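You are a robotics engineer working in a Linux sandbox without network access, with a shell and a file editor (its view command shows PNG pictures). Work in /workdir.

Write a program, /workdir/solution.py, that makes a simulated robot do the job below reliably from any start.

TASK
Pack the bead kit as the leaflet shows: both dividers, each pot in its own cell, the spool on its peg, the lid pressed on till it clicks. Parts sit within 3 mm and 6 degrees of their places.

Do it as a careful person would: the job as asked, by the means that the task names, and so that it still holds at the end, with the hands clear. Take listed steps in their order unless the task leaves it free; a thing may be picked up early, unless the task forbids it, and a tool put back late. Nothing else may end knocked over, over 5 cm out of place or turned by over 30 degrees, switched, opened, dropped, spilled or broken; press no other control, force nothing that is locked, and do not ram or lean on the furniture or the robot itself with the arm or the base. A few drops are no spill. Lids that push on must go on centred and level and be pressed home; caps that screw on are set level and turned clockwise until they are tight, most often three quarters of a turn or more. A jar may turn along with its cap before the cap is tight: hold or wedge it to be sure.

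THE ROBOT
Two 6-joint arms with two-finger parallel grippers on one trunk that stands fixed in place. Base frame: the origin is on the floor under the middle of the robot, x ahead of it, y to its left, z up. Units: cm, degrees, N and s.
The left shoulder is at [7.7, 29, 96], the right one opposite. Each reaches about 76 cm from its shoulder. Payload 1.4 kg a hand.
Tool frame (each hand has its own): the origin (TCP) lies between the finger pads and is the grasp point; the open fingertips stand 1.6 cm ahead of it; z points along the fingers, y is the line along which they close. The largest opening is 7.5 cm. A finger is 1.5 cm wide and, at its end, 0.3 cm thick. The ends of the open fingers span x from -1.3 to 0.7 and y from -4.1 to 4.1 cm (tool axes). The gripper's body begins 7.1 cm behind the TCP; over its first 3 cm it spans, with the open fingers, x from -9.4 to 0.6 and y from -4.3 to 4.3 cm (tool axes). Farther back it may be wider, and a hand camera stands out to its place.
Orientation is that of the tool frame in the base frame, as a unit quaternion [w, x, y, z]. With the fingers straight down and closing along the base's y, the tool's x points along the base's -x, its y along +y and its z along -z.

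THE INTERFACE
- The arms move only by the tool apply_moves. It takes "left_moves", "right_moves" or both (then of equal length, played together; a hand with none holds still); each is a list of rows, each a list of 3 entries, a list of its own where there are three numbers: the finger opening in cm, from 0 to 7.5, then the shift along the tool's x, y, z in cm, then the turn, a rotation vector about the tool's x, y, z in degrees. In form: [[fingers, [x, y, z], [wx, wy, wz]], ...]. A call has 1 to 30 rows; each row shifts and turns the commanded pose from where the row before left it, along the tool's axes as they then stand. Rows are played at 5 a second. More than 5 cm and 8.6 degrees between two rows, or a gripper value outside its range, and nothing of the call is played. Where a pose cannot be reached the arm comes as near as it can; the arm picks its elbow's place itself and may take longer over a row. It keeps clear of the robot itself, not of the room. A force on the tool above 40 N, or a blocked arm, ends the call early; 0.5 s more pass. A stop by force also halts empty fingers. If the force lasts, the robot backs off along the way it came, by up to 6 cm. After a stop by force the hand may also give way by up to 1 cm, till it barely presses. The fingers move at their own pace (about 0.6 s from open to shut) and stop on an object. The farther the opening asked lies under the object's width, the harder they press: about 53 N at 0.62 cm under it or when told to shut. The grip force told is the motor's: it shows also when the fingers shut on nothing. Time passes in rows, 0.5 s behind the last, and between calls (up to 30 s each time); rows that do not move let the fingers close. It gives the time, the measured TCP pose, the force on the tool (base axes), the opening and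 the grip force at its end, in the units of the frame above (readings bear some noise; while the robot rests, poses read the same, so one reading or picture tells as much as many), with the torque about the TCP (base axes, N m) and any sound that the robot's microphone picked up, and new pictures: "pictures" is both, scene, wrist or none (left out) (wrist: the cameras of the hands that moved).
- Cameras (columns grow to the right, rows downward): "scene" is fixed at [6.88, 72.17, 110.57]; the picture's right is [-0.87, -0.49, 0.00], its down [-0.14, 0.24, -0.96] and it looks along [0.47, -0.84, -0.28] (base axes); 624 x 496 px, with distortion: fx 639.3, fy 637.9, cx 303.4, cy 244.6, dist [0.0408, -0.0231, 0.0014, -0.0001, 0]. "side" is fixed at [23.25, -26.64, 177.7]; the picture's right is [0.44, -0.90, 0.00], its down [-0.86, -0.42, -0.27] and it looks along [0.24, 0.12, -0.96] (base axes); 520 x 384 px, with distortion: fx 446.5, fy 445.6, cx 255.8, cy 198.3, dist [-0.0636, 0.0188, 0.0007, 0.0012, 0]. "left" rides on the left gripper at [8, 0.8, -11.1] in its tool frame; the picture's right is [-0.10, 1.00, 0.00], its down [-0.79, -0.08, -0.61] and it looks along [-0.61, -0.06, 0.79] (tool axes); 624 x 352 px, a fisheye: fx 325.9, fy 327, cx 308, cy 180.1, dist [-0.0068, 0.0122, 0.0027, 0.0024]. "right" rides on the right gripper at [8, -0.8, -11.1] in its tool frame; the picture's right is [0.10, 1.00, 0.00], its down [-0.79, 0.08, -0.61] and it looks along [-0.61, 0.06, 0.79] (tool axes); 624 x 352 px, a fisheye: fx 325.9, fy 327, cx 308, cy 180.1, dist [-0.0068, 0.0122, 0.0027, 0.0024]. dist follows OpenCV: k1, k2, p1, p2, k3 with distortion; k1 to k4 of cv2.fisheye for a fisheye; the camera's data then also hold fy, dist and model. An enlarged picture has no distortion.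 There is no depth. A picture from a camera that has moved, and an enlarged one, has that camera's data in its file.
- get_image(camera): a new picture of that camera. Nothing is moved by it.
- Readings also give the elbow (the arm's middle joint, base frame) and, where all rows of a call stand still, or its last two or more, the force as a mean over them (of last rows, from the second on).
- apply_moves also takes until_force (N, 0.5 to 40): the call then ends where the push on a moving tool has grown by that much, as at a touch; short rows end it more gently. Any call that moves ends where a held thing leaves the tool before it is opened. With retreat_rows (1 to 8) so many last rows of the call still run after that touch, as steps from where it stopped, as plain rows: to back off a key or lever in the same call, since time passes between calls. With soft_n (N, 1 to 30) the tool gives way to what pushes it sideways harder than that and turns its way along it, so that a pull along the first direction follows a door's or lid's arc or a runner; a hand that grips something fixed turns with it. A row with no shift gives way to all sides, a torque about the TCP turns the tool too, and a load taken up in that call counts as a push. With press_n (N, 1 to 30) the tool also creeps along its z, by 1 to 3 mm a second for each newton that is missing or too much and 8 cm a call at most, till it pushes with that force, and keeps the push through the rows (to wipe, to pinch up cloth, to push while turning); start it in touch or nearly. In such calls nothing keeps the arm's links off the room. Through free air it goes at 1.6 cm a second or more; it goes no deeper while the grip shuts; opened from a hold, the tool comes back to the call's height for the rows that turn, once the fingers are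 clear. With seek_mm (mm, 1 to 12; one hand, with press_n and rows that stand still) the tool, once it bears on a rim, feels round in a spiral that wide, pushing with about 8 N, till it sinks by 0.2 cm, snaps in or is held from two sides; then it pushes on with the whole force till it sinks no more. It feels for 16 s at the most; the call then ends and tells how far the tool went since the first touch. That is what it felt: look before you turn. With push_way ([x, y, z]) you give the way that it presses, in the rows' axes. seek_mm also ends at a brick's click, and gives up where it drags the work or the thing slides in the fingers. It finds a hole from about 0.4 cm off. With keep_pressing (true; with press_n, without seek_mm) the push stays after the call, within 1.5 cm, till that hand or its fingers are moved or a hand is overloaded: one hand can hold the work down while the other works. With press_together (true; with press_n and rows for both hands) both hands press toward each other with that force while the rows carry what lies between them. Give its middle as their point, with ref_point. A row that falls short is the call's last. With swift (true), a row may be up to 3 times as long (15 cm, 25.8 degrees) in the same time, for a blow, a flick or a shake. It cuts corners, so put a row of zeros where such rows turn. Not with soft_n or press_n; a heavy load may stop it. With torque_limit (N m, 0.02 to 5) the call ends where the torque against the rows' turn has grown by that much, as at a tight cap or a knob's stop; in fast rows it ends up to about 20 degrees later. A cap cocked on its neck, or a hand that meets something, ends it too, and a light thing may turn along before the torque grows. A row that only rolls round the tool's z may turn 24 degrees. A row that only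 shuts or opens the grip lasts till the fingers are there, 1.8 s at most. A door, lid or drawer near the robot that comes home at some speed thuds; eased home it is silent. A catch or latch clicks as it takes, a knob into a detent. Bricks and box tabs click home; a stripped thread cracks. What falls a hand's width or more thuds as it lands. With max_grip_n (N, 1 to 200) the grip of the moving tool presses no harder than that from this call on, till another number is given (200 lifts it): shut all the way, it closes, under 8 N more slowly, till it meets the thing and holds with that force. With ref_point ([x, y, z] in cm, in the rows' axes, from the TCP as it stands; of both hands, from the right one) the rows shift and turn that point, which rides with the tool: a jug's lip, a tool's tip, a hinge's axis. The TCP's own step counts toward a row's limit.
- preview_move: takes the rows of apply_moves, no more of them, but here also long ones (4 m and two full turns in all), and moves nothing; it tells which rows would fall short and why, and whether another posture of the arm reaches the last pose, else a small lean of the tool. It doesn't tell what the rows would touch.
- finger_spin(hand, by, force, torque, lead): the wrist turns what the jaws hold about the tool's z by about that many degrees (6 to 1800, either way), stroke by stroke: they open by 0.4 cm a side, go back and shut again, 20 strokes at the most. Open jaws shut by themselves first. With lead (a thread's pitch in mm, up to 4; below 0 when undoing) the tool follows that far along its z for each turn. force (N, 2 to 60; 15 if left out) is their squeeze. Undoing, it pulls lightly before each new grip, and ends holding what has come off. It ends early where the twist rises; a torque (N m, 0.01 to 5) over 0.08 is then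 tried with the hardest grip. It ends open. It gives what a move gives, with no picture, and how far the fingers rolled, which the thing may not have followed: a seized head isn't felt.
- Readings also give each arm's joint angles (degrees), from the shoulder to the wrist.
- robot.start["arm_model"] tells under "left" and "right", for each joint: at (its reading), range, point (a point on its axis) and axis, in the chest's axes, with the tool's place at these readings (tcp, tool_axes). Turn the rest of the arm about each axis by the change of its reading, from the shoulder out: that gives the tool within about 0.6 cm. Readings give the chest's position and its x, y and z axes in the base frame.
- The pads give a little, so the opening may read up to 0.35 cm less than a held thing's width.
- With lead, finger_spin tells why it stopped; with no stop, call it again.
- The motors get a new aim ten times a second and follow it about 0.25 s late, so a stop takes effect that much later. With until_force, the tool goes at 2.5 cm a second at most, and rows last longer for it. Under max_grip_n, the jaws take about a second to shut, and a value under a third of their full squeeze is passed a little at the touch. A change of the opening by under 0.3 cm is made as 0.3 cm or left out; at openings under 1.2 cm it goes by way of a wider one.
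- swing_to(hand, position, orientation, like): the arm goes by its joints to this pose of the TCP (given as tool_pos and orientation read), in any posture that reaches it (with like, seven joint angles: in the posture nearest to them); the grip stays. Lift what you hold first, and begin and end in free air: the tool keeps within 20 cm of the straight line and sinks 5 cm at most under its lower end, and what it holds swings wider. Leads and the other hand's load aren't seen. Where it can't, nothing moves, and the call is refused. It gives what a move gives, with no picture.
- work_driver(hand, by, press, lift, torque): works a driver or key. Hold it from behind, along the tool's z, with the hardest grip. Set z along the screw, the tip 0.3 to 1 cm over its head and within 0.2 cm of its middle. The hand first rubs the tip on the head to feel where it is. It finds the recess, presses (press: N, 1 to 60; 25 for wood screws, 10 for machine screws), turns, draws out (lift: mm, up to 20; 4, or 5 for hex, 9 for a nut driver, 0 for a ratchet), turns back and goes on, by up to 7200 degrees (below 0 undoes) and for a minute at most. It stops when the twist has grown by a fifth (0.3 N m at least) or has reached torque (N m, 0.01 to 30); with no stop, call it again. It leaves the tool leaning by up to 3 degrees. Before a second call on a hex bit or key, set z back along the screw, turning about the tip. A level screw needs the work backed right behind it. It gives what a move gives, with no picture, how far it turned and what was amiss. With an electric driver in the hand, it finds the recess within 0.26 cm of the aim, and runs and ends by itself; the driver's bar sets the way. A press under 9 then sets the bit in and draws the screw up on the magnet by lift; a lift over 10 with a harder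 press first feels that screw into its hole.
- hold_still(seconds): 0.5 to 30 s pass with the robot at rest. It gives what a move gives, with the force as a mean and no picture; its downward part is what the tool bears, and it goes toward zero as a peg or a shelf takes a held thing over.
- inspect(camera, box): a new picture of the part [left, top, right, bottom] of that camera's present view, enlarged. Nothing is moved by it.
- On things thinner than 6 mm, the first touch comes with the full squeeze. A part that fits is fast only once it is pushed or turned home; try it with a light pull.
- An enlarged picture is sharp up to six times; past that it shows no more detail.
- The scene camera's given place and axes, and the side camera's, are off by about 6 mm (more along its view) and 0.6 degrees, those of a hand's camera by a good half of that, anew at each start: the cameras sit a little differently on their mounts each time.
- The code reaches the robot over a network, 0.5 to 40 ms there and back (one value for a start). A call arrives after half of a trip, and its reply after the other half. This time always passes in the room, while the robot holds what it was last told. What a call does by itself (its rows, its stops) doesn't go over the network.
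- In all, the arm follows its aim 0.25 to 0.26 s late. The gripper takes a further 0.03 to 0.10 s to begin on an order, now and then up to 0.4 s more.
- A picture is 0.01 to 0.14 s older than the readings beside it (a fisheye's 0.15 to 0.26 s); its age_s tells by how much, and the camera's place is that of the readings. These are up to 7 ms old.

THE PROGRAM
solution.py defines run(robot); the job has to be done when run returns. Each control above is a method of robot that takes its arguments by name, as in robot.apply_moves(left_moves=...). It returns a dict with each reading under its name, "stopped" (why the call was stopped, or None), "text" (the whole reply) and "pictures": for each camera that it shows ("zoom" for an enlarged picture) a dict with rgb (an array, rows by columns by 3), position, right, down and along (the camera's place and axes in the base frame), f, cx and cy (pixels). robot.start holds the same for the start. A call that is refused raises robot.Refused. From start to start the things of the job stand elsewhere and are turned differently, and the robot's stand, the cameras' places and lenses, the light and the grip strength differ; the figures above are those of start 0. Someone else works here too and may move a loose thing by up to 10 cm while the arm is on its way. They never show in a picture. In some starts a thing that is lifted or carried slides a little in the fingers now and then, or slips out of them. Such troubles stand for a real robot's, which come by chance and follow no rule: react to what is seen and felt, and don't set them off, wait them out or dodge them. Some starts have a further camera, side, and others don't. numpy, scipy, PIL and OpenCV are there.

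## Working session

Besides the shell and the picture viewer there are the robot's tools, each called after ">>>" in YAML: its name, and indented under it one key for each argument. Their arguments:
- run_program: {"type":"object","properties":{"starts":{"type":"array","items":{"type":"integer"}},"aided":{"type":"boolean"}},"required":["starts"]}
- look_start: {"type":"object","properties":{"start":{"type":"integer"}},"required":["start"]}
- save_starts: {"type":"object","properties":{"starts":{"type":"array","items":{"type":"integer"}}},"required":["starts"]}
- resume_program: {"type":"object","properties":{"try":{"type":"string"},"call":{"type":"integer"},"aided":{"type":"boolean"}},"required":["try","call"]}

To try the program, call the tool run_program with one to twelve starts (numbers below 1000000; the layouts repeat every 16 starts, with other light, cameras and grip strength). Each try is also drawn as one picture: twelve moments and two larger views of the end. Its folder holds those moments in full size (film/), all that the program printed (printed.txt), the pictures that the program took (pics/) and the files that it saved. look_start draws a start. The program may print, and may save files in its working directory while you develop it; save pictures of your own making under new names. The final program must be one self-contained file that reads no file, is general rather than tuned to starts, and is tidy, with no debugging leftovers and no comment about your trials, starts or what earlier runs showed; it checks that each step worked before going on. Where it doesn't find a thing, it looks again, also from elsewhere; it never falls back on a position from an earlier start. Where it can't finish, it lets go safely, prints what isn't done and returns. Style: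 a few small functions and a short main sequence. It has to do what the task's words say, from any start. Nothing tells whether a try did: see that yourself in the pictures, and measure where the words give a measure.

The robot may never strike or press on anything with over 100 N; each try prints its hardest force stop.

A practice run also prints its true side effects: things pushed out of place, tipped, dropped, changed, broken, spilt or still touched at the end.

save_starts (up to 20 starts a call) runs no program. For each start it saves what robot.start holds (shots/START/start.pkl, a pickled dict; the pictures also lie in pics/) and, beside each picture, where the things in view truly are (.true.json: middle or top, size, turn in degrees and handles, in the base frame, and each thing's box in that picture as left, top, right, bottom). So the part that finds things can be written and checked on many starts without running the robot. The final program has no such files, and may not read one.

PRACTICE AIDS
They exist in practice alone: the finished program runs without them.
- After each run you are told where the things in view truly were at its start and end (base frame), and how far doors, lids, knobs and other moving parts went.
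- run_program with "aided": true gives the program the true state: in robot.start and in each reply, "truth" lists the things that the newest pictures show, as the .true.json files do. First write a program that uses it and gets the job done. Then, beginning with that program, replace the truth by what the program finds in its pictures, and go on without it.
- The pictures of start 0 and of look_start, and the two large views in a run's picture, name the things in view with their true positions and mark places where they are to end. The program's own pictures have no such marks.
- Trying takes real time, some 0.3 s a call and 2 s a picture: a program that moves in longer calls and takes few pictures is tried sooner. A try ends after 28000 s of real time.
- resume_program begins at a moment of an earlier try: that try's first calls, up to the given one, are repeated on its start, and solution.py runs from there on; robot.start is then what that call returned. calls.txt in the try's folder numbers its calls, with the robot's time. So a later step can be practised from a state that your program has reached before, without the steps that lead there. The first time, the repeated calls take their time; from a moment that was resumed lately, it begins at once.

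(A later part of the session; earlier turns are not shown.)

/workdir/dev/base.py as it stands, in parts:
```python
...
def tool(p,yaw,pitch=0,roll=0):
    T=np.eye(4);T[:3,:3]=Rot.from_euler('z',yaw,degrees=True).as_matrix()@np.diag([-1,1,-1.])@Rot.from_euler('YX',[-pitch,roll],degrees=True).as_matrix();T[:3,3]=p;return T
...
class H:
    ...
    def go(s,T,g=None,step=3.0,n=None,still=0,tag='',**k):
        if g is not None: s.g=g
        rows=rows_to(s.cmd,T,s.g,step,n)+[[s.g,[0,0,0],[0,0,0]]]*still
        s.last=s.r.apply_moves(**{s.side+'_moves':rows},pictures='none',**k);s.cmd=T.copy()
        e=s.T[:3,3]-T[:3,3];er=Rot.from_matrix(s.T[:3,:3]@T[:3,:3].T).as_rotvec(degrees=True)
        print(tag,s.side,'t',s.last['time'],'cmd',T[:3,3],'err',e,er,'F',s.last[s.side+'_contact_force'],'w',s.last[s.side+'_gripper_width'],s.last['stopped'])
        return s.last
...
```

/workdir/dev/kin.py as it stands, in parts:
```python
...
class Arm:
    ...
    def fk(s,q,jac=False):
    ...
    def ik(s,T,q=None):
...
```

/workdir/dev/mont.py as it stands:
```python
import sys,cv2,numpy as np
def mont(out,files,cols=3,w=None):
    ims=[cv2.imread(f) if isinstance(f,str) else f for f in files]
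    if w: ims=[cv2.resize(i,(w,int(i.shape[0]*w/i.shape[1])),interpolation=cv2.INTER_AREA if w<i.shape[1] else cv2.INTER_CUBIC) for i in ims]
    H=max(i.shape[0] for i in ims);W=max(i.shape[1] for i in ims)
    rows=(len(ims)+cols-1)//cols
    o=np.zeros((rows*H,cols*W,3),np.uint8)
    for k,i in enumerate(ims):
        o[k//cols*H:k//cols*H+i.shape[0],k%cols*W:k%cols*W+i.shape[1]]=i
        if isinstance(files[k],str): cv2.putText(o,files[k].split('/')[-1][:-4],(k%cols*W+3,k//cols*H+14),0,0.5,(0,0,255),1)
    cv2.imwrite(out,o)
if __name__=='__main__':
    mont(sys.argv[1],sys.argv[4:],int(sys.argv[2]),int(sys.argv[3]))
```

>>> run_program:
  starts: [0]
  aided: true

```text
start 0: the program ran to its end; ended at 79 s after 100 calls; force stops 0; side effects: none; picture: runs/004_start0/film.png
truly, at the start (base frame, cm): purple bead case middle [41.4, -5.7, 75.5], turned -75.0 degrees; long divider middle [41.7, 18.5, 75.8], turned -90.0 degrees; short divider middle [46.7, 18.5, 75.8], turned -90.0 degrees; pink bead pot middle [60.4, -25.6, 76.1], turned -76.0 degrees; yellow bead pot middle [68.0, -34.4, 76.1], turned 159.0 degrees; blue bead pot middle [52.1, -0.5, 76.1], turned 0.0 degrees; orange bead pot middle [47.6, -31.4, 76.1], turned -56.0 degrees; elastic cord spool middle [52.2, -20.7, 76.0], turned -84.0 degrees; clear case lid middle [61.3, 28.1, 76.7], turned 179.0 degrees
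truly, at the end (base frame, cm): purple bead case middle [41.4, -5.7, 75.5], turned -75.0 degrees; long divider middle [41.7, 18.5, 75.8], turned -90.0 degrees; short divider middle [46.7, 18.5, 75.8], turned -90.0 degrees; pink bead pot middle [60.4, -25.6, 76.1], turned -76.0 degrees; yellow bead pot middle [68.0, -34.4, 76.1], turned 159.0 degrees; blue bead pot middle [52.1, -0.5, 76.1], turned 0.0 degrees; orange bead pot middle [47.6, -31.4, 76.1], turned -56.0 degrees; elastic cord spool middle [52.2, -20.7, 76.0], turned -84.0 degrees; clear case lid middle [61.3, 28.1, 76.7], turned 179.0 degrees; gift box middle [45.2, 50.5, 76.0], turned -90.0 degrees; leaflet middle [76.9, -8.0, 87.3], turned -87.0 degrees
-0.68] [-0.35  0.88  0.06] F [0.1, 0.3, -1.4] w 7.51 None
ax2 right t 45.0 cmd [42.  -6.  83.5] err [-0.29 -0.09 -0.59] [-0.35  0.88  0.06] F [-0.7, 0.2, -1.3] w 7.51 None
ax2 right t 45.7 cmd [42.  -6.  83.4] err [-0.2  -0.11 -0.48] [-0.33  0.77  0.06] F [9.3, 5.5, -0.6] w 7.51 None
ax2 right t 46.5 cmd [42.  -6.  83.3] err [-0.25 -0.07 -0.41] [-0.33  0.77  0.06] F [1.8, 2.0, -0.7] w 7.51 None
ax2 right t 47.2 cmd [42.  -6.  83.2] err [-0.27 -0.06 -0.3 ] [-0.33  0.77  0.06] F [0.1, 0.0, -0.8] w 7.51 None
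ax2 right t 47.9 cmd [42.  -6.  83.1] err [-0.2   0.05 -0.25] [-0.19  0.55  0.06] F [-1.7, -1.3, -0.3] w 7.51 None
ax2 right t 48.6 cmd [42. -6. 83.] err [-0.12  0.04 -0.16] [-0.06  0.45  0.06] F [3.5, 3.3, 0.6] w 7.51 None
ax2 right t 49.5 cmd [42.  -6.  82.9] err [-0.19 -0.   -0.24] [-0.19  0.55  0.06] F [-4.4, -2.6, 0.3] w 7.51 None
ax2 right t 50.3 cmd [42.  -6.  82.8] err [-0.1  -0.06 -0.14] [-0.04  0.34 -0.05] F [-2.2, -0.2, 0.1] w 7.51 None
ax2 right t 51.0 cmd [42.  -6.  82.7] err [-0.11 -0.01 -0.04] [-0.04  0.34 -0.05] F [1.2, 2.2, 0.3] w 7.51 None
ax2 right t 51.7 cmd [42.  -6.  82.6] err [-0.08  0.07  0.05] [0.08 0.24 0.06] F [2.0, 1.3, 0.3] w 7.51 None
ax2 right t 52.5 cmd [42. -6. 83.] err [-0.1   0.02 -0.31] [-0.04  0.34  0.06] F [0.7, 1.5, -0.6] w 7.51 None
 right t 55.2 cmd [42. -6. 83.] err [-0.09  0.02 -0.32] [0.07 0.36 0.06] F [2.0, 0.8, 0.6] w 7.51 None
 right t 58.1 cmd [42. -6. 83.] err [-0.11 -0.26 -0.69] [-0.72  1.13 -0.71] F [0.3, -0.1, 0.4] w 7.51 None
 right t 62.9 cmd [42. -6. 83.] err [-0.4   0.04 -0.57] [-0.45  1.05  0.92] F [5.6, 3.1, -1.0] w 7.51 None
 right t 65.8 cmd [42. -6. 83.] err [ 0.03 -0.31 -0.52] [-0.86  0.92 -0.89] F [4.6, 2.6, -1.3] w 7.51 None
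 right t 68.4 cmd [42. -6. 83.] err [-0.15  0.02  0.21] [-0.31 -0.21 -0.24] F [-6.3, -2.5, -0.1] w 7.51 None
 right t 71.4 cmd [42. -6. 90.] err [-0.05 -0.11  0.38] [ 0.54 -0.62  0.06] F [-5.3, -4.3, -0.7] w 7.51 None
 right t 72.7 cmd [42. -6. 90.] err [-0.06 -0.04  0.33] [ 0.54 -0.62  0.17] F [-7.0, -5.3, -1.1] w 7.51 None
 right t 74.3 cmd [42. -6. 90.] err [-0.04 -0.04  0.32] [ 0.26 -0.2   0.17] F [-6.6, -4.5, -1.5] w 5.0 None
 right t 75.9 cmd [42. -6. 90.] err [-0.01 -0.02  0.36] [ 0.27 -0.31  0.17] F [-6.7, -4.2, -2.5] w 2.99 None
 right t 77.4 cmd [42. -6. 90.] err [ 0.06 -0.02  0.35] [ 0.39 -0.3   0.17] F [-1.8, -2.4, -0.5] w 1.5 None
 right t 79.0 cmd [42. -6. 90.] err [ 0.07 -0.02  0.34] [ 0.17 -0.44  0.29] F [0.6, -0.5, 1.0] w 0.0 None
real 112.15652132034302
```

```bash
ls /workdir/runs/*/
```

```text
/workdir/runs/002_start1/:
pics

/workdir/runs/003_start0/:
calls.txt
film
film.png
pics
printed.txt
solution.py

/workdir/runs/004_start0/:
calls.txt
film
film.png
log.pkl
pics
printed.txt
solution.py
```

```bash
cd /workdir; head -66 runs/004_start0/printed.txt | cut -c1-150; python3 dev/mont.py dev/a.png 4 480 $(ls runs/004_start0/pics/0[0-1]*.png | grep -v 000_ | head -12);  python3 dev/mont.py dev/b.png 4 480 $(ls runs/004_start0/pics/0*.png | tail -11)
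```

```text
 left t 1.8 cmd [30. 30. 96.] err [ 0.12 -0.03 -0.1 ] [ 0.23  0.34 -0.11] F [4.7, -0.6, 0.5] w 7.51 None
time: 1.8
left_tool_pos: [30.12, 29.97, 95.9]
left_orientation: [-0.003, 0.001, 1.0, 0.002]
left_contact_force: [4.7, -0.6, 0.5]
left_moment: [0.08, 0.03, 0.08]
left_gripper_width: 7.51
left_grip_force: 0.0
left_joint angles: [0.2, 3.4, 0.0, 106.0, 71.0, 90.2, 0.1]
left_elbow: [9.6, 29.99, 122.4]
right_tool_pos: [24.63, -48.17, 96.17]
right_orientation: [-0.001, 0.002, 1.0, -0.006]
right_contact_force: [0.1, -0.5, -0.5]
right_moment: [-0.03, -0.03, -0.03]
right_gripper_width: 7.51
right_grip_force: 0.0
right_joint angles: [-38.0, 4.5, 0.0, 104.1, 71.1, 90.6, -37.7]
right_elbow: [9.21, -32.48, 122.31]
left joints allow a turn about the tool's z of: [120.0, -120.0]
chest position: [-0.01, -0.03, 95.99]
chest axes: [[1.0, 0.0, 0.0], [0.0, 1.0, 0.0], [0.0, 0.0, 1.0]]
 right t 5.3 cmd [40. -8. 90.] err [ 0.   -0.2   0.26] [ 0.4  -0.41  0.29] F [-8.2, -5.9, -1.6] w 7.51 None
 right t 6.4 cmd [42. -6. 83.] err [-0.11 -0.44  0.43] [0.1  0.13 0.17] F [-3.9, -4.2, 1.1] w 7.51 None
ax0 right t 7.2 cmd [42.1 -6.  83. ] err [-0.09 -0.36  0.4 ] [ 0.24 -0.08  0.17] F [-5.9, -5.1, -0.1] w 7.51 None
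ax0 right t 8.0 cmd [42.2 -6.  83. ] err [ 0.07 -0.21  0.39] [ 0.39 -0.3   0.17] F [-6.5, -4.7, -0.3] w 7.51 None
ax0 right t 8.7 cmd [42.3 -6.  83. ] err [ 0.12 -0.15  0.36] [ 0.4  -0.41  0.17] F [-5.9, -4.5, 0.0] w 7.51 None
ax0 right t 9.4 cmd [42.4 -6.  83. ] err [ 0.07 -0.13  0.34] [ 0.4  -0.41  0.17] F [-6.6, -5.0, -0.9] w 7.51 None
ax0 right t 10.1 cmd [42.5 -6.  83. ] err [ 0.07 -0.08  0.38] [ 0.4  -0.41  0.17] F [-9.7, -5.9, -0.4] w 7.51 None
ax0 right t 10.8 cmd [42.6 -6.  83. ] err [ 0.08 -0.06  0.35] [ 0.42 -0.52  0.17] F [-6.5, -4.6, 0.2] w 7.51 None
ax0 right t 11.6 cmd [42.7 -6.  83. ] err [ 0.09 -0.04  0.31] [ 0.42 -0.52  0.06] F [-5.4, -3.3, 0.0] w 7.51 None
ax0 right t 12.3 cmd [42.8 -6.  83. ] err [ 0.11 -0.08  0.35] [ 0.42 -0.52 -0.05] F [-5.7, -3.3, 1.5] w 7.51 None
ax0 right t 13.0 cmd [42.7 -6.  83. ] err [0.17 0.02 0.4 ] [ 0.42 -0.52  0.06] F [-0.5, -0.8, 0.9] w 7.51 None
ax0 right t 13.7 cmd [42.6 -6.  83. ] err [0.22 0.06 0.38] [ 0.42 -0.52  0.17] F [5.2, 3.2, 1.5] w 7.51 None
ax0 right t 14.4 cmd [42.5 -6.  83. ] err [0.27 0.02 0.35] [ 0.4  -0.41  0.17] F [2.4, 1.3, 1.0] w 7.51 None
ax0 right t 15.2 cmd [42.4 -6.  83. ] err [ 0.16 -0.04  0.14] [ 0.24 -0.08  0.17] F [3.7, 2.4, 0.2] w 7.51 None
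ax0 right t 15.9 cmd [42.3 -6.  83. ] err [-0.   -0.18 -0.12] [-0.04  0.34  0.17] F [7.8, 3.7, 0.1] w 7.51 None
ax0 right t 16.6 cmd [42.2 -6.  83. ] err [ 0.03 -0.23 -0.24] [-0.06  0.45  0.29] F [5.4, 2.9, 1.2] w 7.51 None
ax0 right t 17.3 cmd [42.1 -6.  83. ] err [ 0.   -0.3  -0.37] [-0.33  0.77  0.29] F [4.8, 2.7, 0.4] w 7.51 None
ax0 right t 18.1 cmd [42. -6. 83.] err [ 0.03 -0.3  -0.47] [-0.35  0.88  0.17] F [6.7, 3.0, 0.1] w 7.51 None
ax0 right t 18.8 cmd [41.9 -6.  83. ] err [-0.09 -0.39 -0.64] [-0.48  0.98  0.17] F [7.6, 3.8, -1.1] w 7.51 None
ax0 right t 19.5 cmd [41.8 -6.  83. ] err [-0.11 -0.3  -0.73] [-0.49  1.09  0.17] F [7.1, 3.6, -0.7] w 7.51 None
ax0 right t 20.2 cmd [41.7 -6.  83. ] err [-0.07 -0.34 -0.66] [-0.49  1.09  0.29] F [13.2, 6.6, -1.3] w 7.51 None
ax0 right t 21.0 cmd [41.6 -6.  83. ] err [-0.07 -0.31 -0.7 ] [-0.49  1.09  0.29] F [8.0, 4.2, -0.2] w 7.51 None
ax0 right t 21.7 cmd [42. -6. 83.] err [-0.28 -0.22 -0.52] [-0.35  0.88  0.17] F [-2.9, -3.6, -1.6] w 7.51 None
ax1 right t 22.4 cmd [42.  -5.9 83. ] err [-0.15 -0.21 -0.38] [-0.17  0.44  0.29] F [-3.5, -3.2, -1.9] w 7.51 None
ax1 right t 23.1 cmd [42.  -5.8 83. ] err [-0.14 -0.31 -0.37] [-0.17  0.44  0.29] F [-2.5, -2.5, -0.6] w 7.51 None
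ax1 right t 23.9 cmd [42.  -5.7 83. ] err [ 0.01 -0.28 -0.2 ] [0.08 0.24 0.17] F [-2.7, -2.8, -0.8] w 7.51 None
ax1 right t 24.6 cmd [42.  -5.6 83. ] err [-0.02 -0.36 -0.19] [0.08 0.24 0.29] F [-7.4, -6.9, -1.6] w 7.51 None
ax1 right t 25.3 cmd [42.  -5.5 83. ] err [ 0.07 -0.24  0.04] [ 0.24 -0.08  0.29] F [-4.1, -2.5, -0.8] w 7.51 None
ax1 right t 26.0 cmd [42.  -5.4 83. ] err [ 0.12 -0.14  0.13] [ 0.37 -0.18  0.29] F [-4.7, -4.9, -0.1] w 7.51 None
ax1 right t 26.7 cmd [42.  -5.3 83. ] err [ 0.15 -0.2   0.25] [ 0.39 -0.3   0.29] F [-10.8, -8.6, -0.1] w 7.51 None
ax1 right t 27.5 cmd [42.  -5.2 83. ] err [ 0.2  -0.09  0.36] [ 0.42 -0.52  0.29] F [-6.3, -4.4, -0.1] w 7.51 None
ax1 right t 28.2 cmd [42.  -5.3 83. ] err [0.24 0.01 0.37] [ 0.53 -0.51  0.29] F [-1.3, 0.3, 0.6] w 7.51 None
ax1 right t 28.9 cmd [42.  -5.4 83. ] err [0.24 0.11 0.36] [ 0.42 -0.52  0.29] F [-0.5, -0.5, -0.1] w 7.51 None
ax1 right t 29.6 cmd [42.  -5.5 83. ] err [0.25 0.17 0.35] [ 0.42 -0.52  0.29] F [2.3, 0.6, 1.0] w 7.51 None
ax1 right t 30.4 cmd [42.  -5.6 83. ] err [0.25 0.1  0.29] [ 0.4  -0.41  0.17] F [5.2, 3.6, 1.4] w 7.51 None
ax1 right t 31.1 cmd [42.  -5.7 83. ] err [0.06 0.12 0.15] [0.23 0.03 0.17] F [3.5, 2.0, 0.7] w 7.51 None
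ax1 right t 31.8 cmd [42.  -5.8 83. ] err [0.04 0.17 0.08] [0.11 0.01 0.17] F [2.0, 1.4, 0.8] w 7.51 None
ax1 right t 32.5 cmd [42.  -5.9 83. ] err [-0.08  0.08 -0.12] [-0.04  0.34  0.06] F [3.5, 2.6, 0.8] w 7.51 None
ax1 right t 33.2 cmd [42. -6. 83.] err [-0.13  0.15 -0.19] [-0.04  0.34  0.06] F [9.5, 6.5, -0.6] w 7.51 None
ax1 right t 34.0 cmd [42.  -6.1 83. ] err [-0.25  0.12 -0.39] [-0.32  0.65  0.06] F [3.6, 3.5, 0.2] w 7.51 None
ax1 right t 34.7 cmd [42.  -6.2 83. ] err [-0.28  0.17 -0.41] [-0.33  0.77  0.06] F [5.0, 4.4, 0.2] w 7.51 None
ax1 right t 35.4 cmd [42.  -6.3 83. ] err [-0.29  0.13 -0.57] [-0.46  0.86  0.06] F [5.9, 4.0, -0.3] w 7.51 None
ax1 right t 36.1 cmd [42.  -6.4 83. ] err [-0.43  0.13 -0.7 ] [-0.48  0.98  0.06] F [6.4, 5.1, -0.8] w 7.51 None
ax1 right t 36.9 cmd [42. -6. 83.] err [-0.44 -0.22 -0.66] [-0.48  0.98  0.06] F [-1.4, -0.8, -1.6] w 7.51 None
ax2 right t 37.6 cmd [42.  -6.  83.1] err [-0.3  -0.12 -0.61] [-0.33  0.77  0.06] F [3.7, 2.9, -1.7] w 7.51 None
```

View /workdir/dev/a.png

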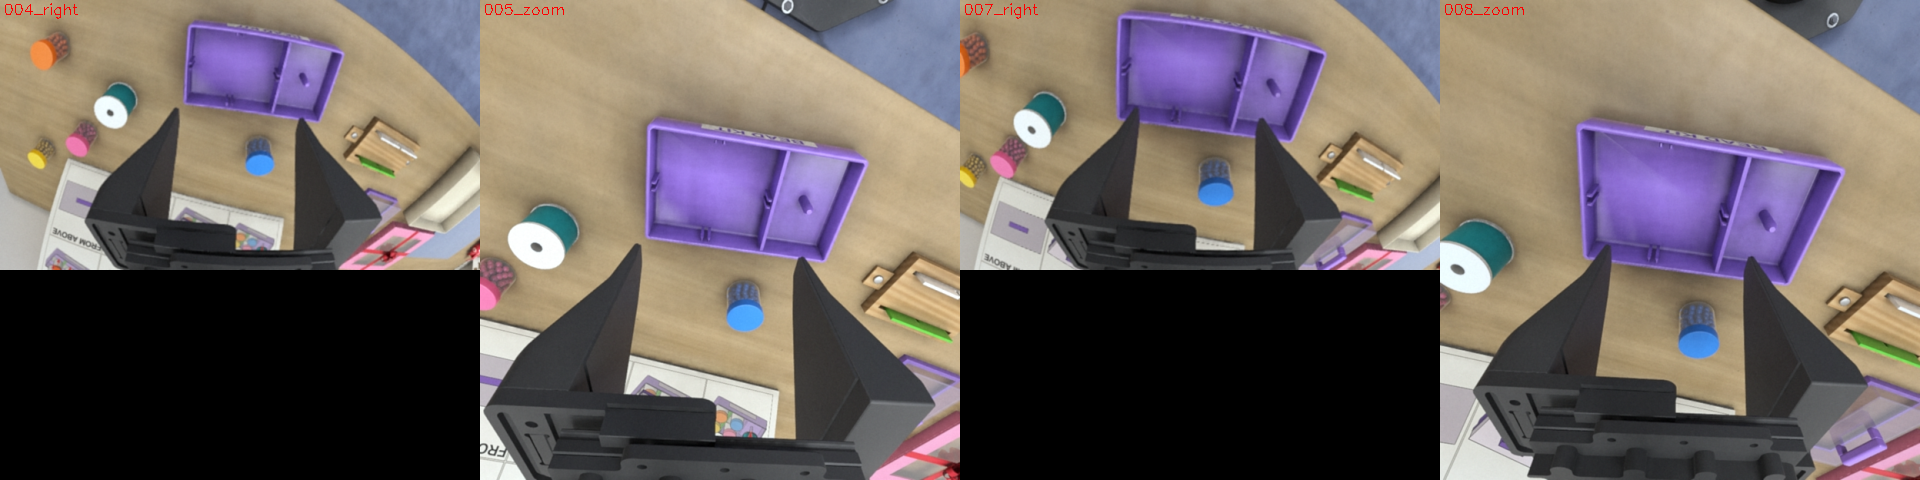

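View /workdir/dev/b.png

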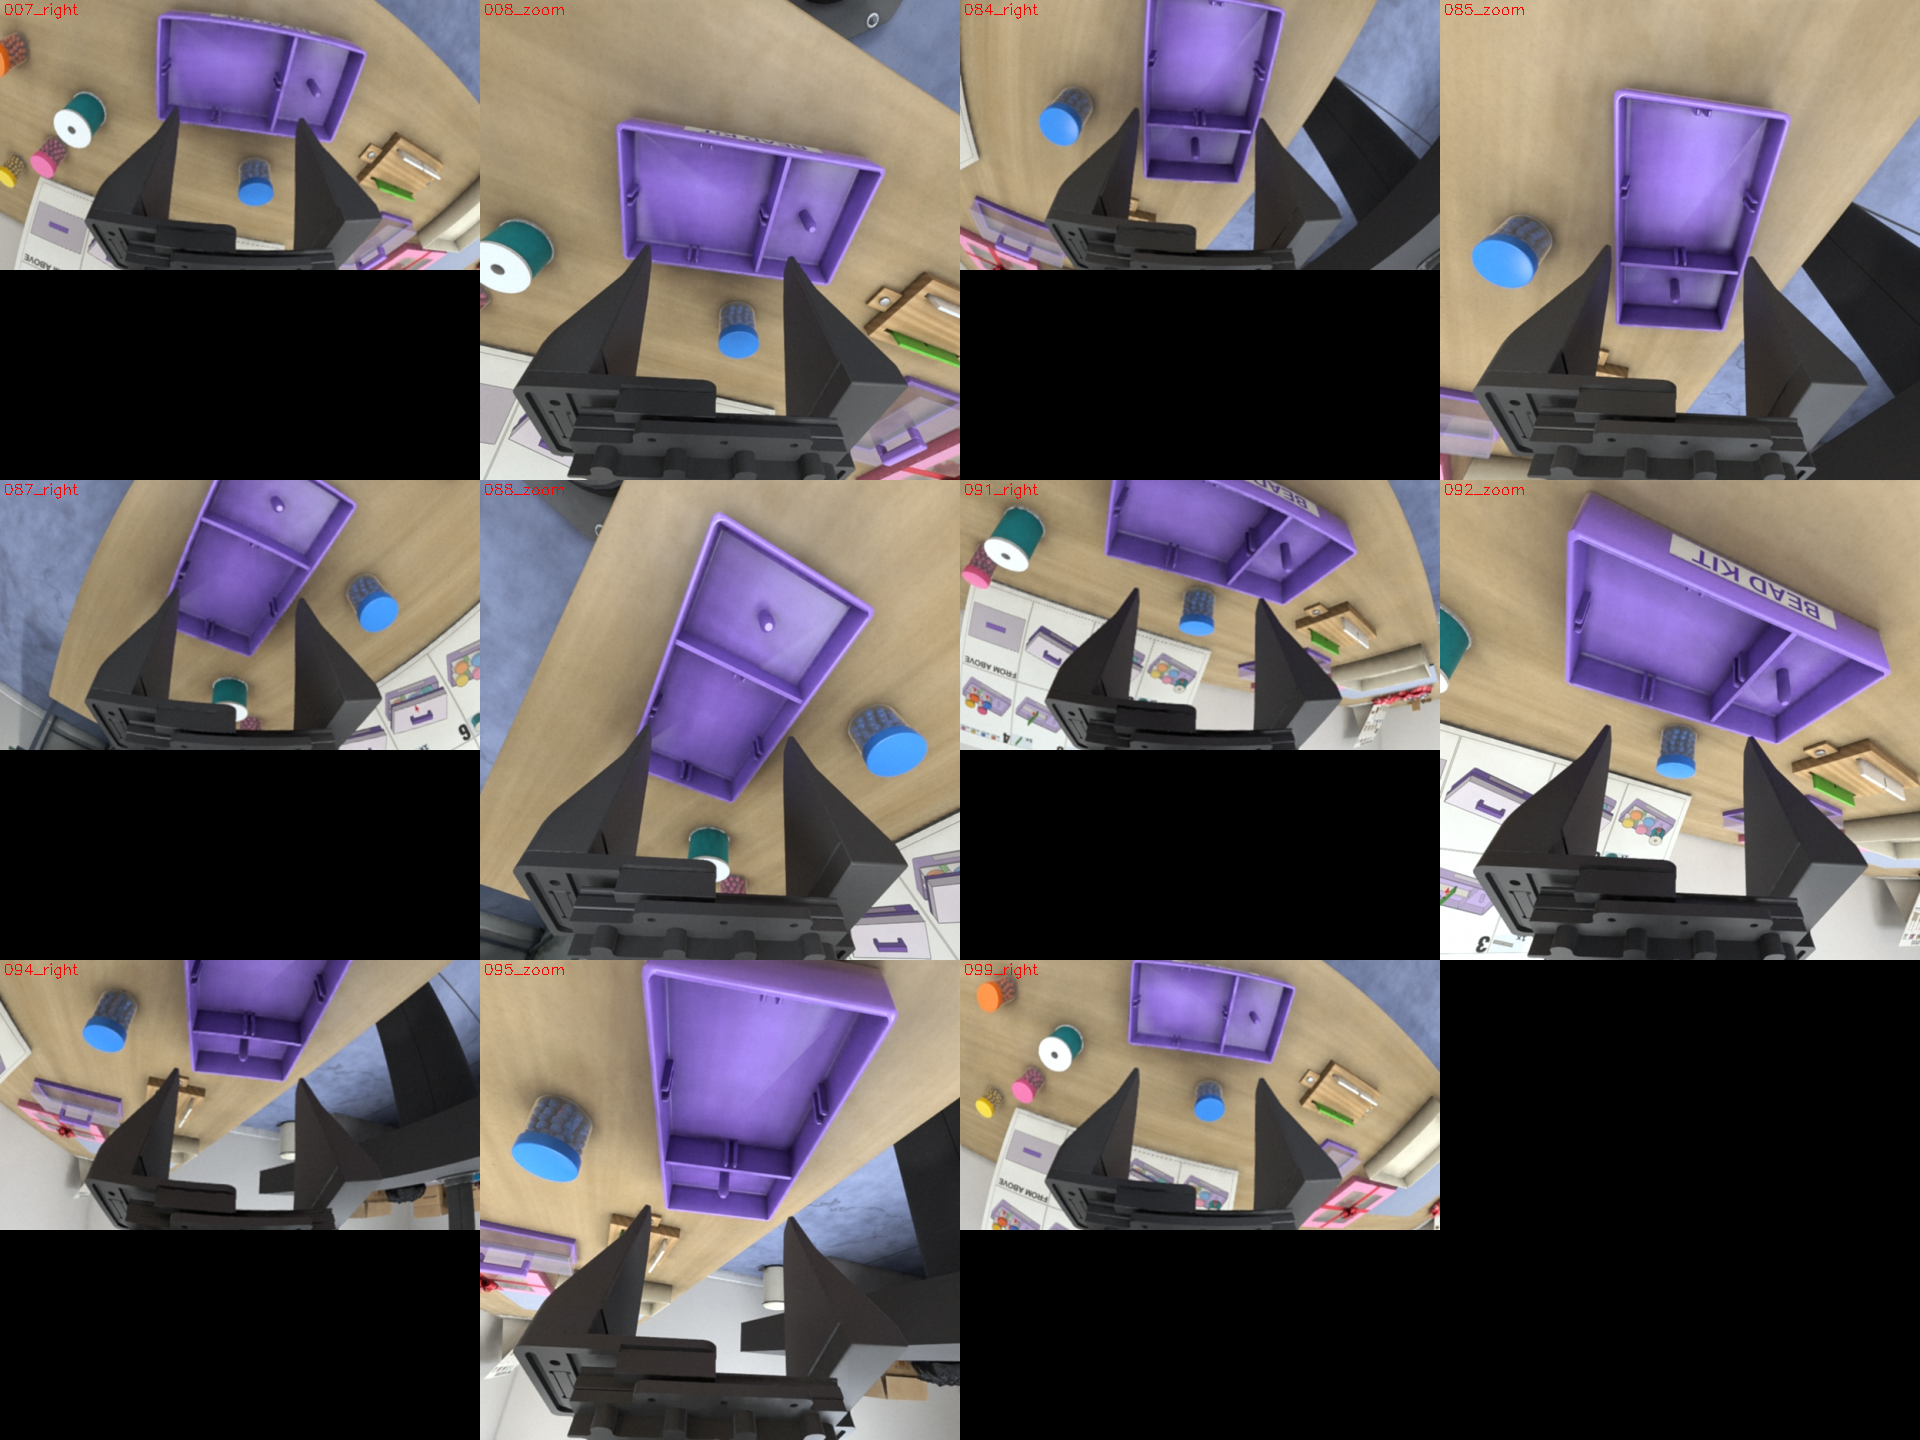

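```bash
cd /workdir; cat dev/base.py > solution.py; sed -n '/^J=/,/^def tool/p' dev/kin.py | sed '$d' | sed 's/st=st/st/' >> solution.py; cat >> solution.py <<'E'
def run(robot):
    t0=time.time()
    L=H(robot,'left');R=H(robot,'right')
    rng=np.random.default_rng(0);D=[]
    def rec(h,tag):
        D.append(dict(side=h.side,cmd=h.cmd.copy(),T=h.T,q=np.array(h.last[h.side+'_joint angles'])[J],F=h.last[h.side+'_contact_force'],M=h.last[h.side+'_moment'],tag=tag))
    for h,p,yaw in ((L,[44,12,88],40),(R,[46,-10,88],10)):
        A=Arm(h.side,robot.start)
        rec(h,'start')
        h.go(tool(p,yaw,15));rec(h,'go')
        q0,e=A.ik(h.cmd);q=q0.copy()
        for d in [0.25]*10+[-0.25]*14+[3,0.1,0.1,0.1,0.1,-3,-.1,-.1,-.1,-.1]:
            q=q+d*np.array([1,1,-1,1,1,1]);h.go(A.fk(q));rec(h,'step')
        h.go(h.cmd,still=8);rec(h,'still')
        for i in range(8):
            q=q0+rng.uniform(-4,4,6);h.go(A.fk(q),n=[3,8][i%2]);rec(h,'rand')
        T=tool(p,yaw+20,15);x,y,z,w=Rot.from_matrix(T[:3,:3]).as_quat()
        h.last=robot.swing_to(hand=h.side,position=p,orientation=[w,x,y,z]);h.cmd=T;rec(h,'swing')
        h.go(h.cmd,still=2);rec(h,'still')
        h.go(tool(p,yaw,15));rec(h,'go')
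        h.go(tool([30,30*np.sign(p[1]),96],0));rec(h,'go')
    pickle.dump((D,robot.start['arm_model']),open('d.pkl','wb'))
    print('real',time.time()-t0)
E
```

```text
(no output)
```

>>> run_program:
  starts: [0,21,38]

```text
start 0: the program ran to its end; ended at 97 s after 96 calls; force stops 0; side effects: none; picture: runs/005_start0/film.png
truly, at the start (base frame, cm): purple bead case middle [41.4, -5.7, 75.5], turned -75.0 degrees; long divider middle [41.7, 18.5, 75.8], turned -90.0 degrees; short divider middle [46.7, 18.5, 75.8], turned -90.0 degrees; pink bead pot middle [60.4, -25.6, 76.1], turned -76.0 degrees; yellow bead pot middle [68.0, -34.4, 76.1], turned 159.0 degrees; blue bead pot middle [52.1, -0.5, 76.1], turned 0.0 degrees; orange bead pot middle [47.6, -31.4, 76.1], turned -56.0 degrees; elastic cord spool middle [52.2, -20.7, 76.0], turned -84.0 degrees; clear case lid middle [61.3, 28.1, 76.7], turned 179.0 degrees
truly, at the end (base frame, cm): purple bead case middle [41.4, -5.7, 75.5], turned -75.0 degrees; long divider middle [41.7, 18.5, 75.8], turned -90.0 degrees; short divider middle [46.7, 18.5, 75.8], turned -90.0 degrees; pink bead pot middle [60.4, -25.6, 76.1], turned -76.0 degrees; yellow bead pot middle [68.0, -34.4, 76.1], turned 159.0 degrees; blue bead pot middle [52.1, -0.5, 76.1], turned 0.0 degrees; orange bead pot middle [47.6, -31.4, 76.1], turned -56.0 degrees; elastic cord spool middle [52.2, -20.7, 76.0], turned -84.0 degrees; clear case lid middle [61.3, 28.1, 76.7], turned 179.0 degrees; gift box middle [45.2, 50.5, 76.0], turned -90.0 degrees
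 87.38] err [ 0.04 -0.27  0.44] [ 0.5  -0.71  0.15] F [-3.7, -2.9, 1.1] w 7.51 None
 right t 70.1 cmd [45.38 -8.99 87.35] err [ 0.05 -0.3   0.31] [ 0.48 -0.54  0.15] F [-6.1, -4.8, -0.6] w 7.51 None
 right t 70.8 cmd [45.35 -8.95 87.32] err [ 0.08 -0.15  0.25] [ 0.35 -0.25  0.02] F [-5.7, -2.6, -0.4] w 7.51 None
 right t 71.5 cmd [45.32 -8.9  87.29] err [ 0.07 -0.14  0.28] [ 0.36 -0.3  -0.09] F [-4.0, -2.6, -0.2] w 7.51 None
 right t 72.2 cmd [45.29 -8.85 87.26] err [ 0.11 -0.19  0.31] [ 0.57 -0.33  0.06] F [-4.6, -2.9, -1.1] w 7.51 None
 right t 73.0 cmd [ 46.17 -10.29  88.19] err [-0.16  0.11 -0.77] [-0.72  1.01 -0.3 ] F [9.4, 6.9, 0.1] w 7.51 None
 right t 73.7 cmd [ 46.2  -10.34  88.22] err [-0.15  0.03 -0.69] [-0.68  0.97 -0.42] F [5.3, 4.1, -1.0] w 7.51 None
 right t 74.4 cmd [ 46.22 -10.39  88.25] err [-0.17  0.08 -0.72] [-0.79  1.02 -0.44] F [5.6, 3.2, -0.9] w 7.51 None
 right t 75.1 cmd [ 46.25 -10.44  88.28] err [-0.08  0.11 -0.59] [-0.42  0.76 -0.29] F [6.4, 4.2, 0.3] w 7.51 None
 right t 75.9 cmd [ 46.28 -10.49  88.31] err [-0.08  0.07 -0.63] [-0.64  0.8  -0.32] F [4.7, 3.1, 0.4] w 7.51 None
 right t 78.2 cmd [ 46.28 -10.49  88.31] err [-0.07  0.06 -0.62] [-0.62  0.81 -0.44] F [5.3, 3.0, 0.4] w 7.51 None
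 right t 79.3 cmd [ 46.78 -13.73  85.08] err [0.04 0.37 0.81] [ 0.91 -0.65 -0.29] F [1.4, 0.3, 2.0] w 7.51 None
 right t 81.4 cmd [ 45.8  -10.83  90.18] err [-0.08 -0.39 -0.99] [-1.04  0.97 -0.71] F [-1.4, -2.1, -2.8] w 7.51 None
 right t 82.6 cmd [47.45 -9.33 91.41] err [-0.27 -0.44 -0.68] [-0.84  1.36  0.12] F [3.1, 0.3, -1.6] w 7.51 None
 right t 84.7 cmd [ 48.12 -11.16  85.94] err [0.05 0.25 0.76] [ 0.55 -0.7   0.8 ] F [-7.0, -2.3, 1.4] w 7.51 None
 right t 85.8 cmd [ 45.95 -10.43  85.31] err [0.55 0.07 0.72] [ 0.82 -1.38  0.28] F [0.9, -0.5, 2.2] w 7.51 None
 right t 87.9 cmd [43.8  -7.93 87.29] err [ 0.26 -0.17 -0.58] [-0.49  0.14 -0.88] F [5.0, 4.1, -0.7] w 7.51 None
 right t 89.0 cmd [ 43.44 -10.69  85.91] err [0.09 0.23 0.54] [-0.09 -1.21 -0.27] F [-4.2, -1.6, -0.1] w 7.51 None
 right t 91.2 cmd [45.38 -8.27 86.92] err [-0.07 -0.22  0.32] [0.33 0.17 0.16] F [-4.4, -4.4, -0.4] w 7.51 None
 right t 93.2 cmd [ 46. -10.  88.] err [-0.25  0.02 -0.73] [-0.68  0.91 -0.13] F [2.3, 2.4, -1.1] w 7.51 None
 right t 94.3 cmd [ 46. -10.  88.] err [-0.26  0.12 -0.7 ] [-0.11  0.8   0.87] F [0.2, -0.1, -2.7] w 7.51 None
 right t 96.6 cmd [ 30. -30.  96.] err [ 0.34  0.11 -0.11] [-0.23 -0.11 -0.11] F [0.5, 1.8, 0.2] w 7.51 None
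real 110.21723461151123

start 21: the program ran to its end; ended at 97 s after 96 calls; force stops 0; side effects: none; picture: runs/005_start21/film.png
truly, at the start (base frame, cm): purple bead case middle [49.6, 4.3, 75.5], turned -15.0 degrees; long divider middle [46.7, 33.5, 75.8], turned -90.0 degrees; short divider middle [51.7, 33.5, 75.8], turned -90.0 degrees; pink bead pot middle [50.6, -19.9, 76.1], turned 101.0 degrees; yellow bead pot middle [56.0, -29.3, 76.1], turned 41.0 degrees; blue bead pot middle [48.9, -10.3, 76.1], turned -66.0 degrees; orange bead pot middle [70.3, 13.7, 76.1], turned 39.0 degrees; elastic cord spool middle [61.8, -10.4, 76.0], turned -160.0 degrees; clear case lid middle [69.7, 40.5, 76.7], turned 73.0 degrees; gift box middle [50.2, 65.5, 76.0], turned -90.0 degrees
truly, at the end (base frame, cm): purple bead case middle [49.6, 4.3, 75.5], turned -15.0 degrees; long divider middle [46.7, 33.5, 75.8], turned -90.0 degrees; short divider middle [51.7, 33.5, 75.8], turned -90.0 degrees; pink bead pot middle [50.6, -19.9, 76.1], turned 101.0 degrees; yellow bead pot middle [56.0, -29.3, 76.1], turned 41.0 degrees; blue bead pot middle [48.9, -10.3, 76.1], turned -66.0 degrees; orange bead pot middle [70.3, 13.7, 76.1], turned 39.0 degrees; elastic cord spool middle [61.8, -10.4, 76.0], turned -160.0 degrees; clear case lid middle [69.7, 40.5, 76.7], turned 73.0 degrees
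.9 cmd [45.41 -9.04 87.38] err [ 0.22 -0.14  0.6 ] [ 0.75 -0.58 -0.05] F [-10.1, -6.0, -0.6] w 7.5 None
 right t 70.7 cmd [45.38 -8.99 87.35] err [ 0.23 -0.11  0.58] [ 0.83 -0.5   0.07] F [-4.8, -4.0, -0.9] w 7.5 None
 right t 71.4 cmd [45.35 -8.95 87.32] err [ 0.23 -0.1   0.6 ] [ 1.06 -0.53  0.1 ] F [-4.9, -3.6, 0.1] w 7.5 None
 right t 72.1 cmd [45.32 -8.9  87.29] err [ 0.24 -0.07  0.63] [ 1.17 -0.57  0.12] F [-1.6, -1.1, 0.7] w 7.5 None
 right t 72.8 cmd [45.29 -8.85 87.26] err [ 0.15 -0.08  0.39] [ 0.65 -0.43  0.41] F [-6.5, -3.8, -0.1] w 7.5 None
 right t 73.5 cmd [ 46.17 -10.29  88.19] err [-0.07  0.01 -0.92] [-0.87  1.34 -0.19] F [6.0, 3.9, 0.0] w 7.5 None
 right t 74.2 cmd [ 46.2  -10.34  88.22] err [-0.05 -0.02 -0.93] [-1.07  1.27 -0.35] F [5.7, 4.4, -0.8] w 7.5 None
 right t 74.9 cmd [ 46.22 -10.39  88.25] err [-0.07  0.03 -0.96] [-1.06  1.34 -0.35] F [5.7, 3.2, -0.3] w 7.5 None
 right t 75.6 cmd [ 46.25 -10.44  88.28] err [-0.01  0.11 -0.66] [-0.91  0.71 -0.12] F [10.2, 5.9, 1.0] w 7.5 None
 right t 76.3 cmd [ 46.28 -10.49  88.31] err [ 0.03  0.04 -0.64] [-0.89  0.9  -0.24] F [5.2, 3.2, 0.8] w 7.5 None
 right t 78.7 cmd [ 46.28 -10.49  88.31] err [ 0.02  0.03 -0.64] [-0.89  0.9  -0.24] F [5.7, 3.9, 0.2] w 7.5 None
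 right t 79.8 cmd [ 46.77 -13.73  85.09] err [0.19 0.42 0.83] [ 1.01 -0.64 -0.17] F [0.6, 1.0, 3.0] w 7.5 None
 right t 82.0 cmd [ 45.8  -10.83  90.18] err [ 0.08 -0.32 -0.88] [-0.82  1.11 -0.68] F [9.0, 3.2, -0.5] w 7.5 None
 right t 83.1 cmd [47.46 -9.33 91.41] err [-0.19 -0.38 -0.58] [-0.71  1.15  0.13] F [-6.8, -4.5, -3.4] w 7.5 None
 right t 85.2 cmd [ 48.12 -11.16  85.94] err [-0.05  0.31  0.66] [ 0.8  -0.35  0.61] F [-0.7, -0.1, 1.3] w 7.5 None
 right t 86.3 cmd [ 45.94 -10.43  85.31] err [0.59 0.2  0.65] [ 0.93 -1.38  0.29] F [3.6, 1.0, 1.7] w 7.5 None
 right t 88.4 cmd [43.8  -7.93 87.29] err [ 0.25 -0.13 -0.67] [-0.56  0.59 -0.65] F [3.7, 1.6, -1.6] w 7.5 None
 right t 89.5 cmd [ 43.43 -10.69  85.91] err [0.34 0.16 0.49] [ 0.14 -1.31 -0.14] F [-1.9, 0.3, 0.4] w 7.5 None
 right t 91.7 cmd [45.38 -8.27 86.93] err [-0.09 -0.11  0.26] [ 0.24  0.27 -0.08] F [-6.6, -4.4, -2.4] w 7.5 None
 right t 93.6 cmd [ 46. -10.  88.] err [-0.24 -0.08 -0.85] [-1.1   1.16 -0.19] F [2.0, 1.8, -1.1] w 7.5 None
 right t 94.7 cmd [ 46. -10.  88.] err [-0.19  0.11 -0.71] [-0.22  0.9   0.75] F [0.6, 1.5, -1.4] w 7.5 None
 right t 97.0 cmd [ 30. -30.  96.] err [ 0.43 -0.11  0.06] [-0.46 -0.46  0.11] F [5.0, 1.0, 1.6] w 7.5 None
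real 112.97151494026184

start 38: the program ran to its end; ended at 96 s after 96 calls; force stops 0; side effects: none; picture: runs/005_start38/film.png
truly, at the start (base frame, cm): purple bead case middle [53.2, 6.4, 75.5], turned 173.0 degrees; long divider middle [46.7, 28.5, 75.8], turned -90.0 degrees; short divider middle [51.7, 28.5, 75.8], turned -90.0 degrees; pink bead pot middle [71.5, 14.2, 76.1], turned -37.0 degrees; yellow bead pot middle [40.4, -11.7, 76.1], turned 43.0 degrees; blue bead pot middle [39.9, 2.8, 76.1], turned 112.0 degrees; orange bead pot middle [54.6, -17.4, 76.1], turned -3.0 degrees; elastic cord spool middle [49.9, -4.6, 76.0], turned -70.0 degrees; clear case lid middle [64.7, 36.5, 76.7], turned -118.0 degrees
truly, at the end (base frame, cm): purple bead case middle [53.2, 6.4, 75.5], turned 173.0 degrees; long divider middle [46.7, 28.5, 75.8], turned -90.0 degrees; short divider middle [51.7, 28.5, 75.8], turned -90.0 degrees; pink bead pot middle [71.5, 14.2, 76.1], turned -37.0 degrees; yellow bead pot middle [40.4, -11.7, 76.1], turned 43.0 degrees; blue bead pot middle [39.9, 2.8, 76.1], turned 112.0 degrees; orange bead pot middle [54.6, -17.4, 76.1], turned -3.0 degrees; elastic cord spool middle [49.9, -4.6, 76.0], turned -70.0 degrees; clear case lid middle [64.7, 36.5, 76.7], turned -118.0 degrees; gift box middle [50.2, 60.5, 76.0], turned -90.0 degrees
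t 69.0 cmd [45.41 -9.04 87.38] err [-0.02 -0.04  0.41] [ 0.27 -0.49 -0.  ] F [-9.7, -6.7, -2.1] w 7.5 None
 right t 69.7 cmd [45.38 -8.99 87.35] err [ 0.04 -0.06  0.41] [ 0.48 -0.41  0.03] F [-1.1, -1.6, 0.9] w 7.5 None
 right t 70.4 cmd [45.35 -8.95 87.32] err [ 0.06 -0.08  0.44] [ 0.59 -0.45  0.05] F [-2.0, -2.1, 0.0] w 7.5 None
 right t 71.1 cmd [45.32 -8.9  87.29] err [-0.01 -0.14  0.25] [ 0.31 -0.07  0.13] F [-10.7, -5.9, -1.8] w 7.5 None
 right t 71.9 cmd [45.29 -8.85 87.26] err [ 0.02 -0.15  0.3 ] [ 0.41 -0.11  0.27] F [-5.3, -3.5, -1.2] w 7.5 None
 right t 72.6 cmd [ 46.17 -10.29  88.19] err [-0.12  0.12 -0.84] [-0.64  1.25 -0.17] F [4.4, 3.0, -1.4] w 7.5 None
 right t 73.3 cmd [ 46.19 -10.34  88.22] err [-0.11  0.12 -0.87] [-0.84  1.3  -0.32] F [5.4, 3.1, -1.4] w 7.5 None
 right t 74.0 cmd [ 46.22 -10.39  88.25] err [ 0.01  0.1  -0.51] [-0.59  0.79 -0.07] F [5.2, 2.7, 0.5] w 7.5 None
 right t 74.8 cmd [ 46.25 -10.44  88.28] err [-0.03  0.14 -0.54] [-0.69  0.85 -0.09] F [6.0, 3.0, -0.3] w 7.5 None
 right t 75.5 cmd [ 46.28 -10.49  88.31] err [-0.02  0.13 -0.56] [-0.8   1.02 -0.11] F [5.0, 2.8, 0.2] w 7.5 None
 right t 77.8 cmd [ 46.28 -10.49  88.31] err [-0.02  0.12 -0.56] [-0.79  0.9  -0.11] F [5.2, 3.4, 0.4] w 7.5 None
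 right t 79.0 cmd [ 46.77 -13.73  85.09] err [-0.01  0.42  0.89] [ 0.8  -0.78 -0.3 ] F [0.1, 2.3, 2.8] w 7.5 None
 right t 81.1 cmd [ 45.8  -10.83  90.18] err [-0.16 -0.24 -0.96] [-0.52  1.03 -0.3 ] F [-2.9, -2.5, -3.3] w 7.5 None
 right t 82.2 cmd [47.45 -9.33 91.41] err [-0.22 -0.22 -0.44] [-0.38  1.04  0.3 ] F [-0.1, -1.9, -1.9] w 7.5 None
 right t 84.3 cmd [ 48.12 -11.16  85.94] err [0.03 0.34 0.81] [ 0.67 -0.82  0.82] F [-6.9, -1.9, 0.6] w 7.5 None
 right t 85.5 cmd [ 45.94 -10.43  85.31] err [0.55 0.09 0.76] [ 0.76 -1.51 -0.19] F [4.7, 1.3, 1.1] w 7.5 None
 right t 87.6 cmd [43.8  -7.93 87.29] err [ 0.23 -0.03 -0.65] [-0.49  0.14 -0.88] F [6.8, 2.7, -0.1] w 7.5 None
 right t 88.7 cmd [ 43.43 -10.69  85.91] err [0.07 0.29 0.59] [-0.1  -0.98 -0.38] F [-0.1, 0.4, 0.3] w 7.5 None
 right t 90.8 cmd [45.38 -8.27 86.92] err [-0.06 -0.22  0.32] [0.11 0.04 0.14] F [-5.1, -3.8, -0.1] w 7.5 None
 right t 92.8 cmd [ 46. -10.  88.] err [-0.21  0.03 -0.76] [-0.84  1.11 -0.27] F [4.6, 2.0, -1.4] w 7.5 None
 right t 94.0 cmd [ 46. -10.  88.] err [-0.29  0.16 -0.53] [0.12 0.93 0.79] F [3.6, 3.0, -1.6] w 7.5 None
 right t 96.3 cmd [ 30. -30.  96.] err [ 0.58 -0.17 -0.3 ] [-0.34 -0.34 -0.11] F [4.8, 1.6, 1.6] w 7.5 None
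real 109.93399500846863
```

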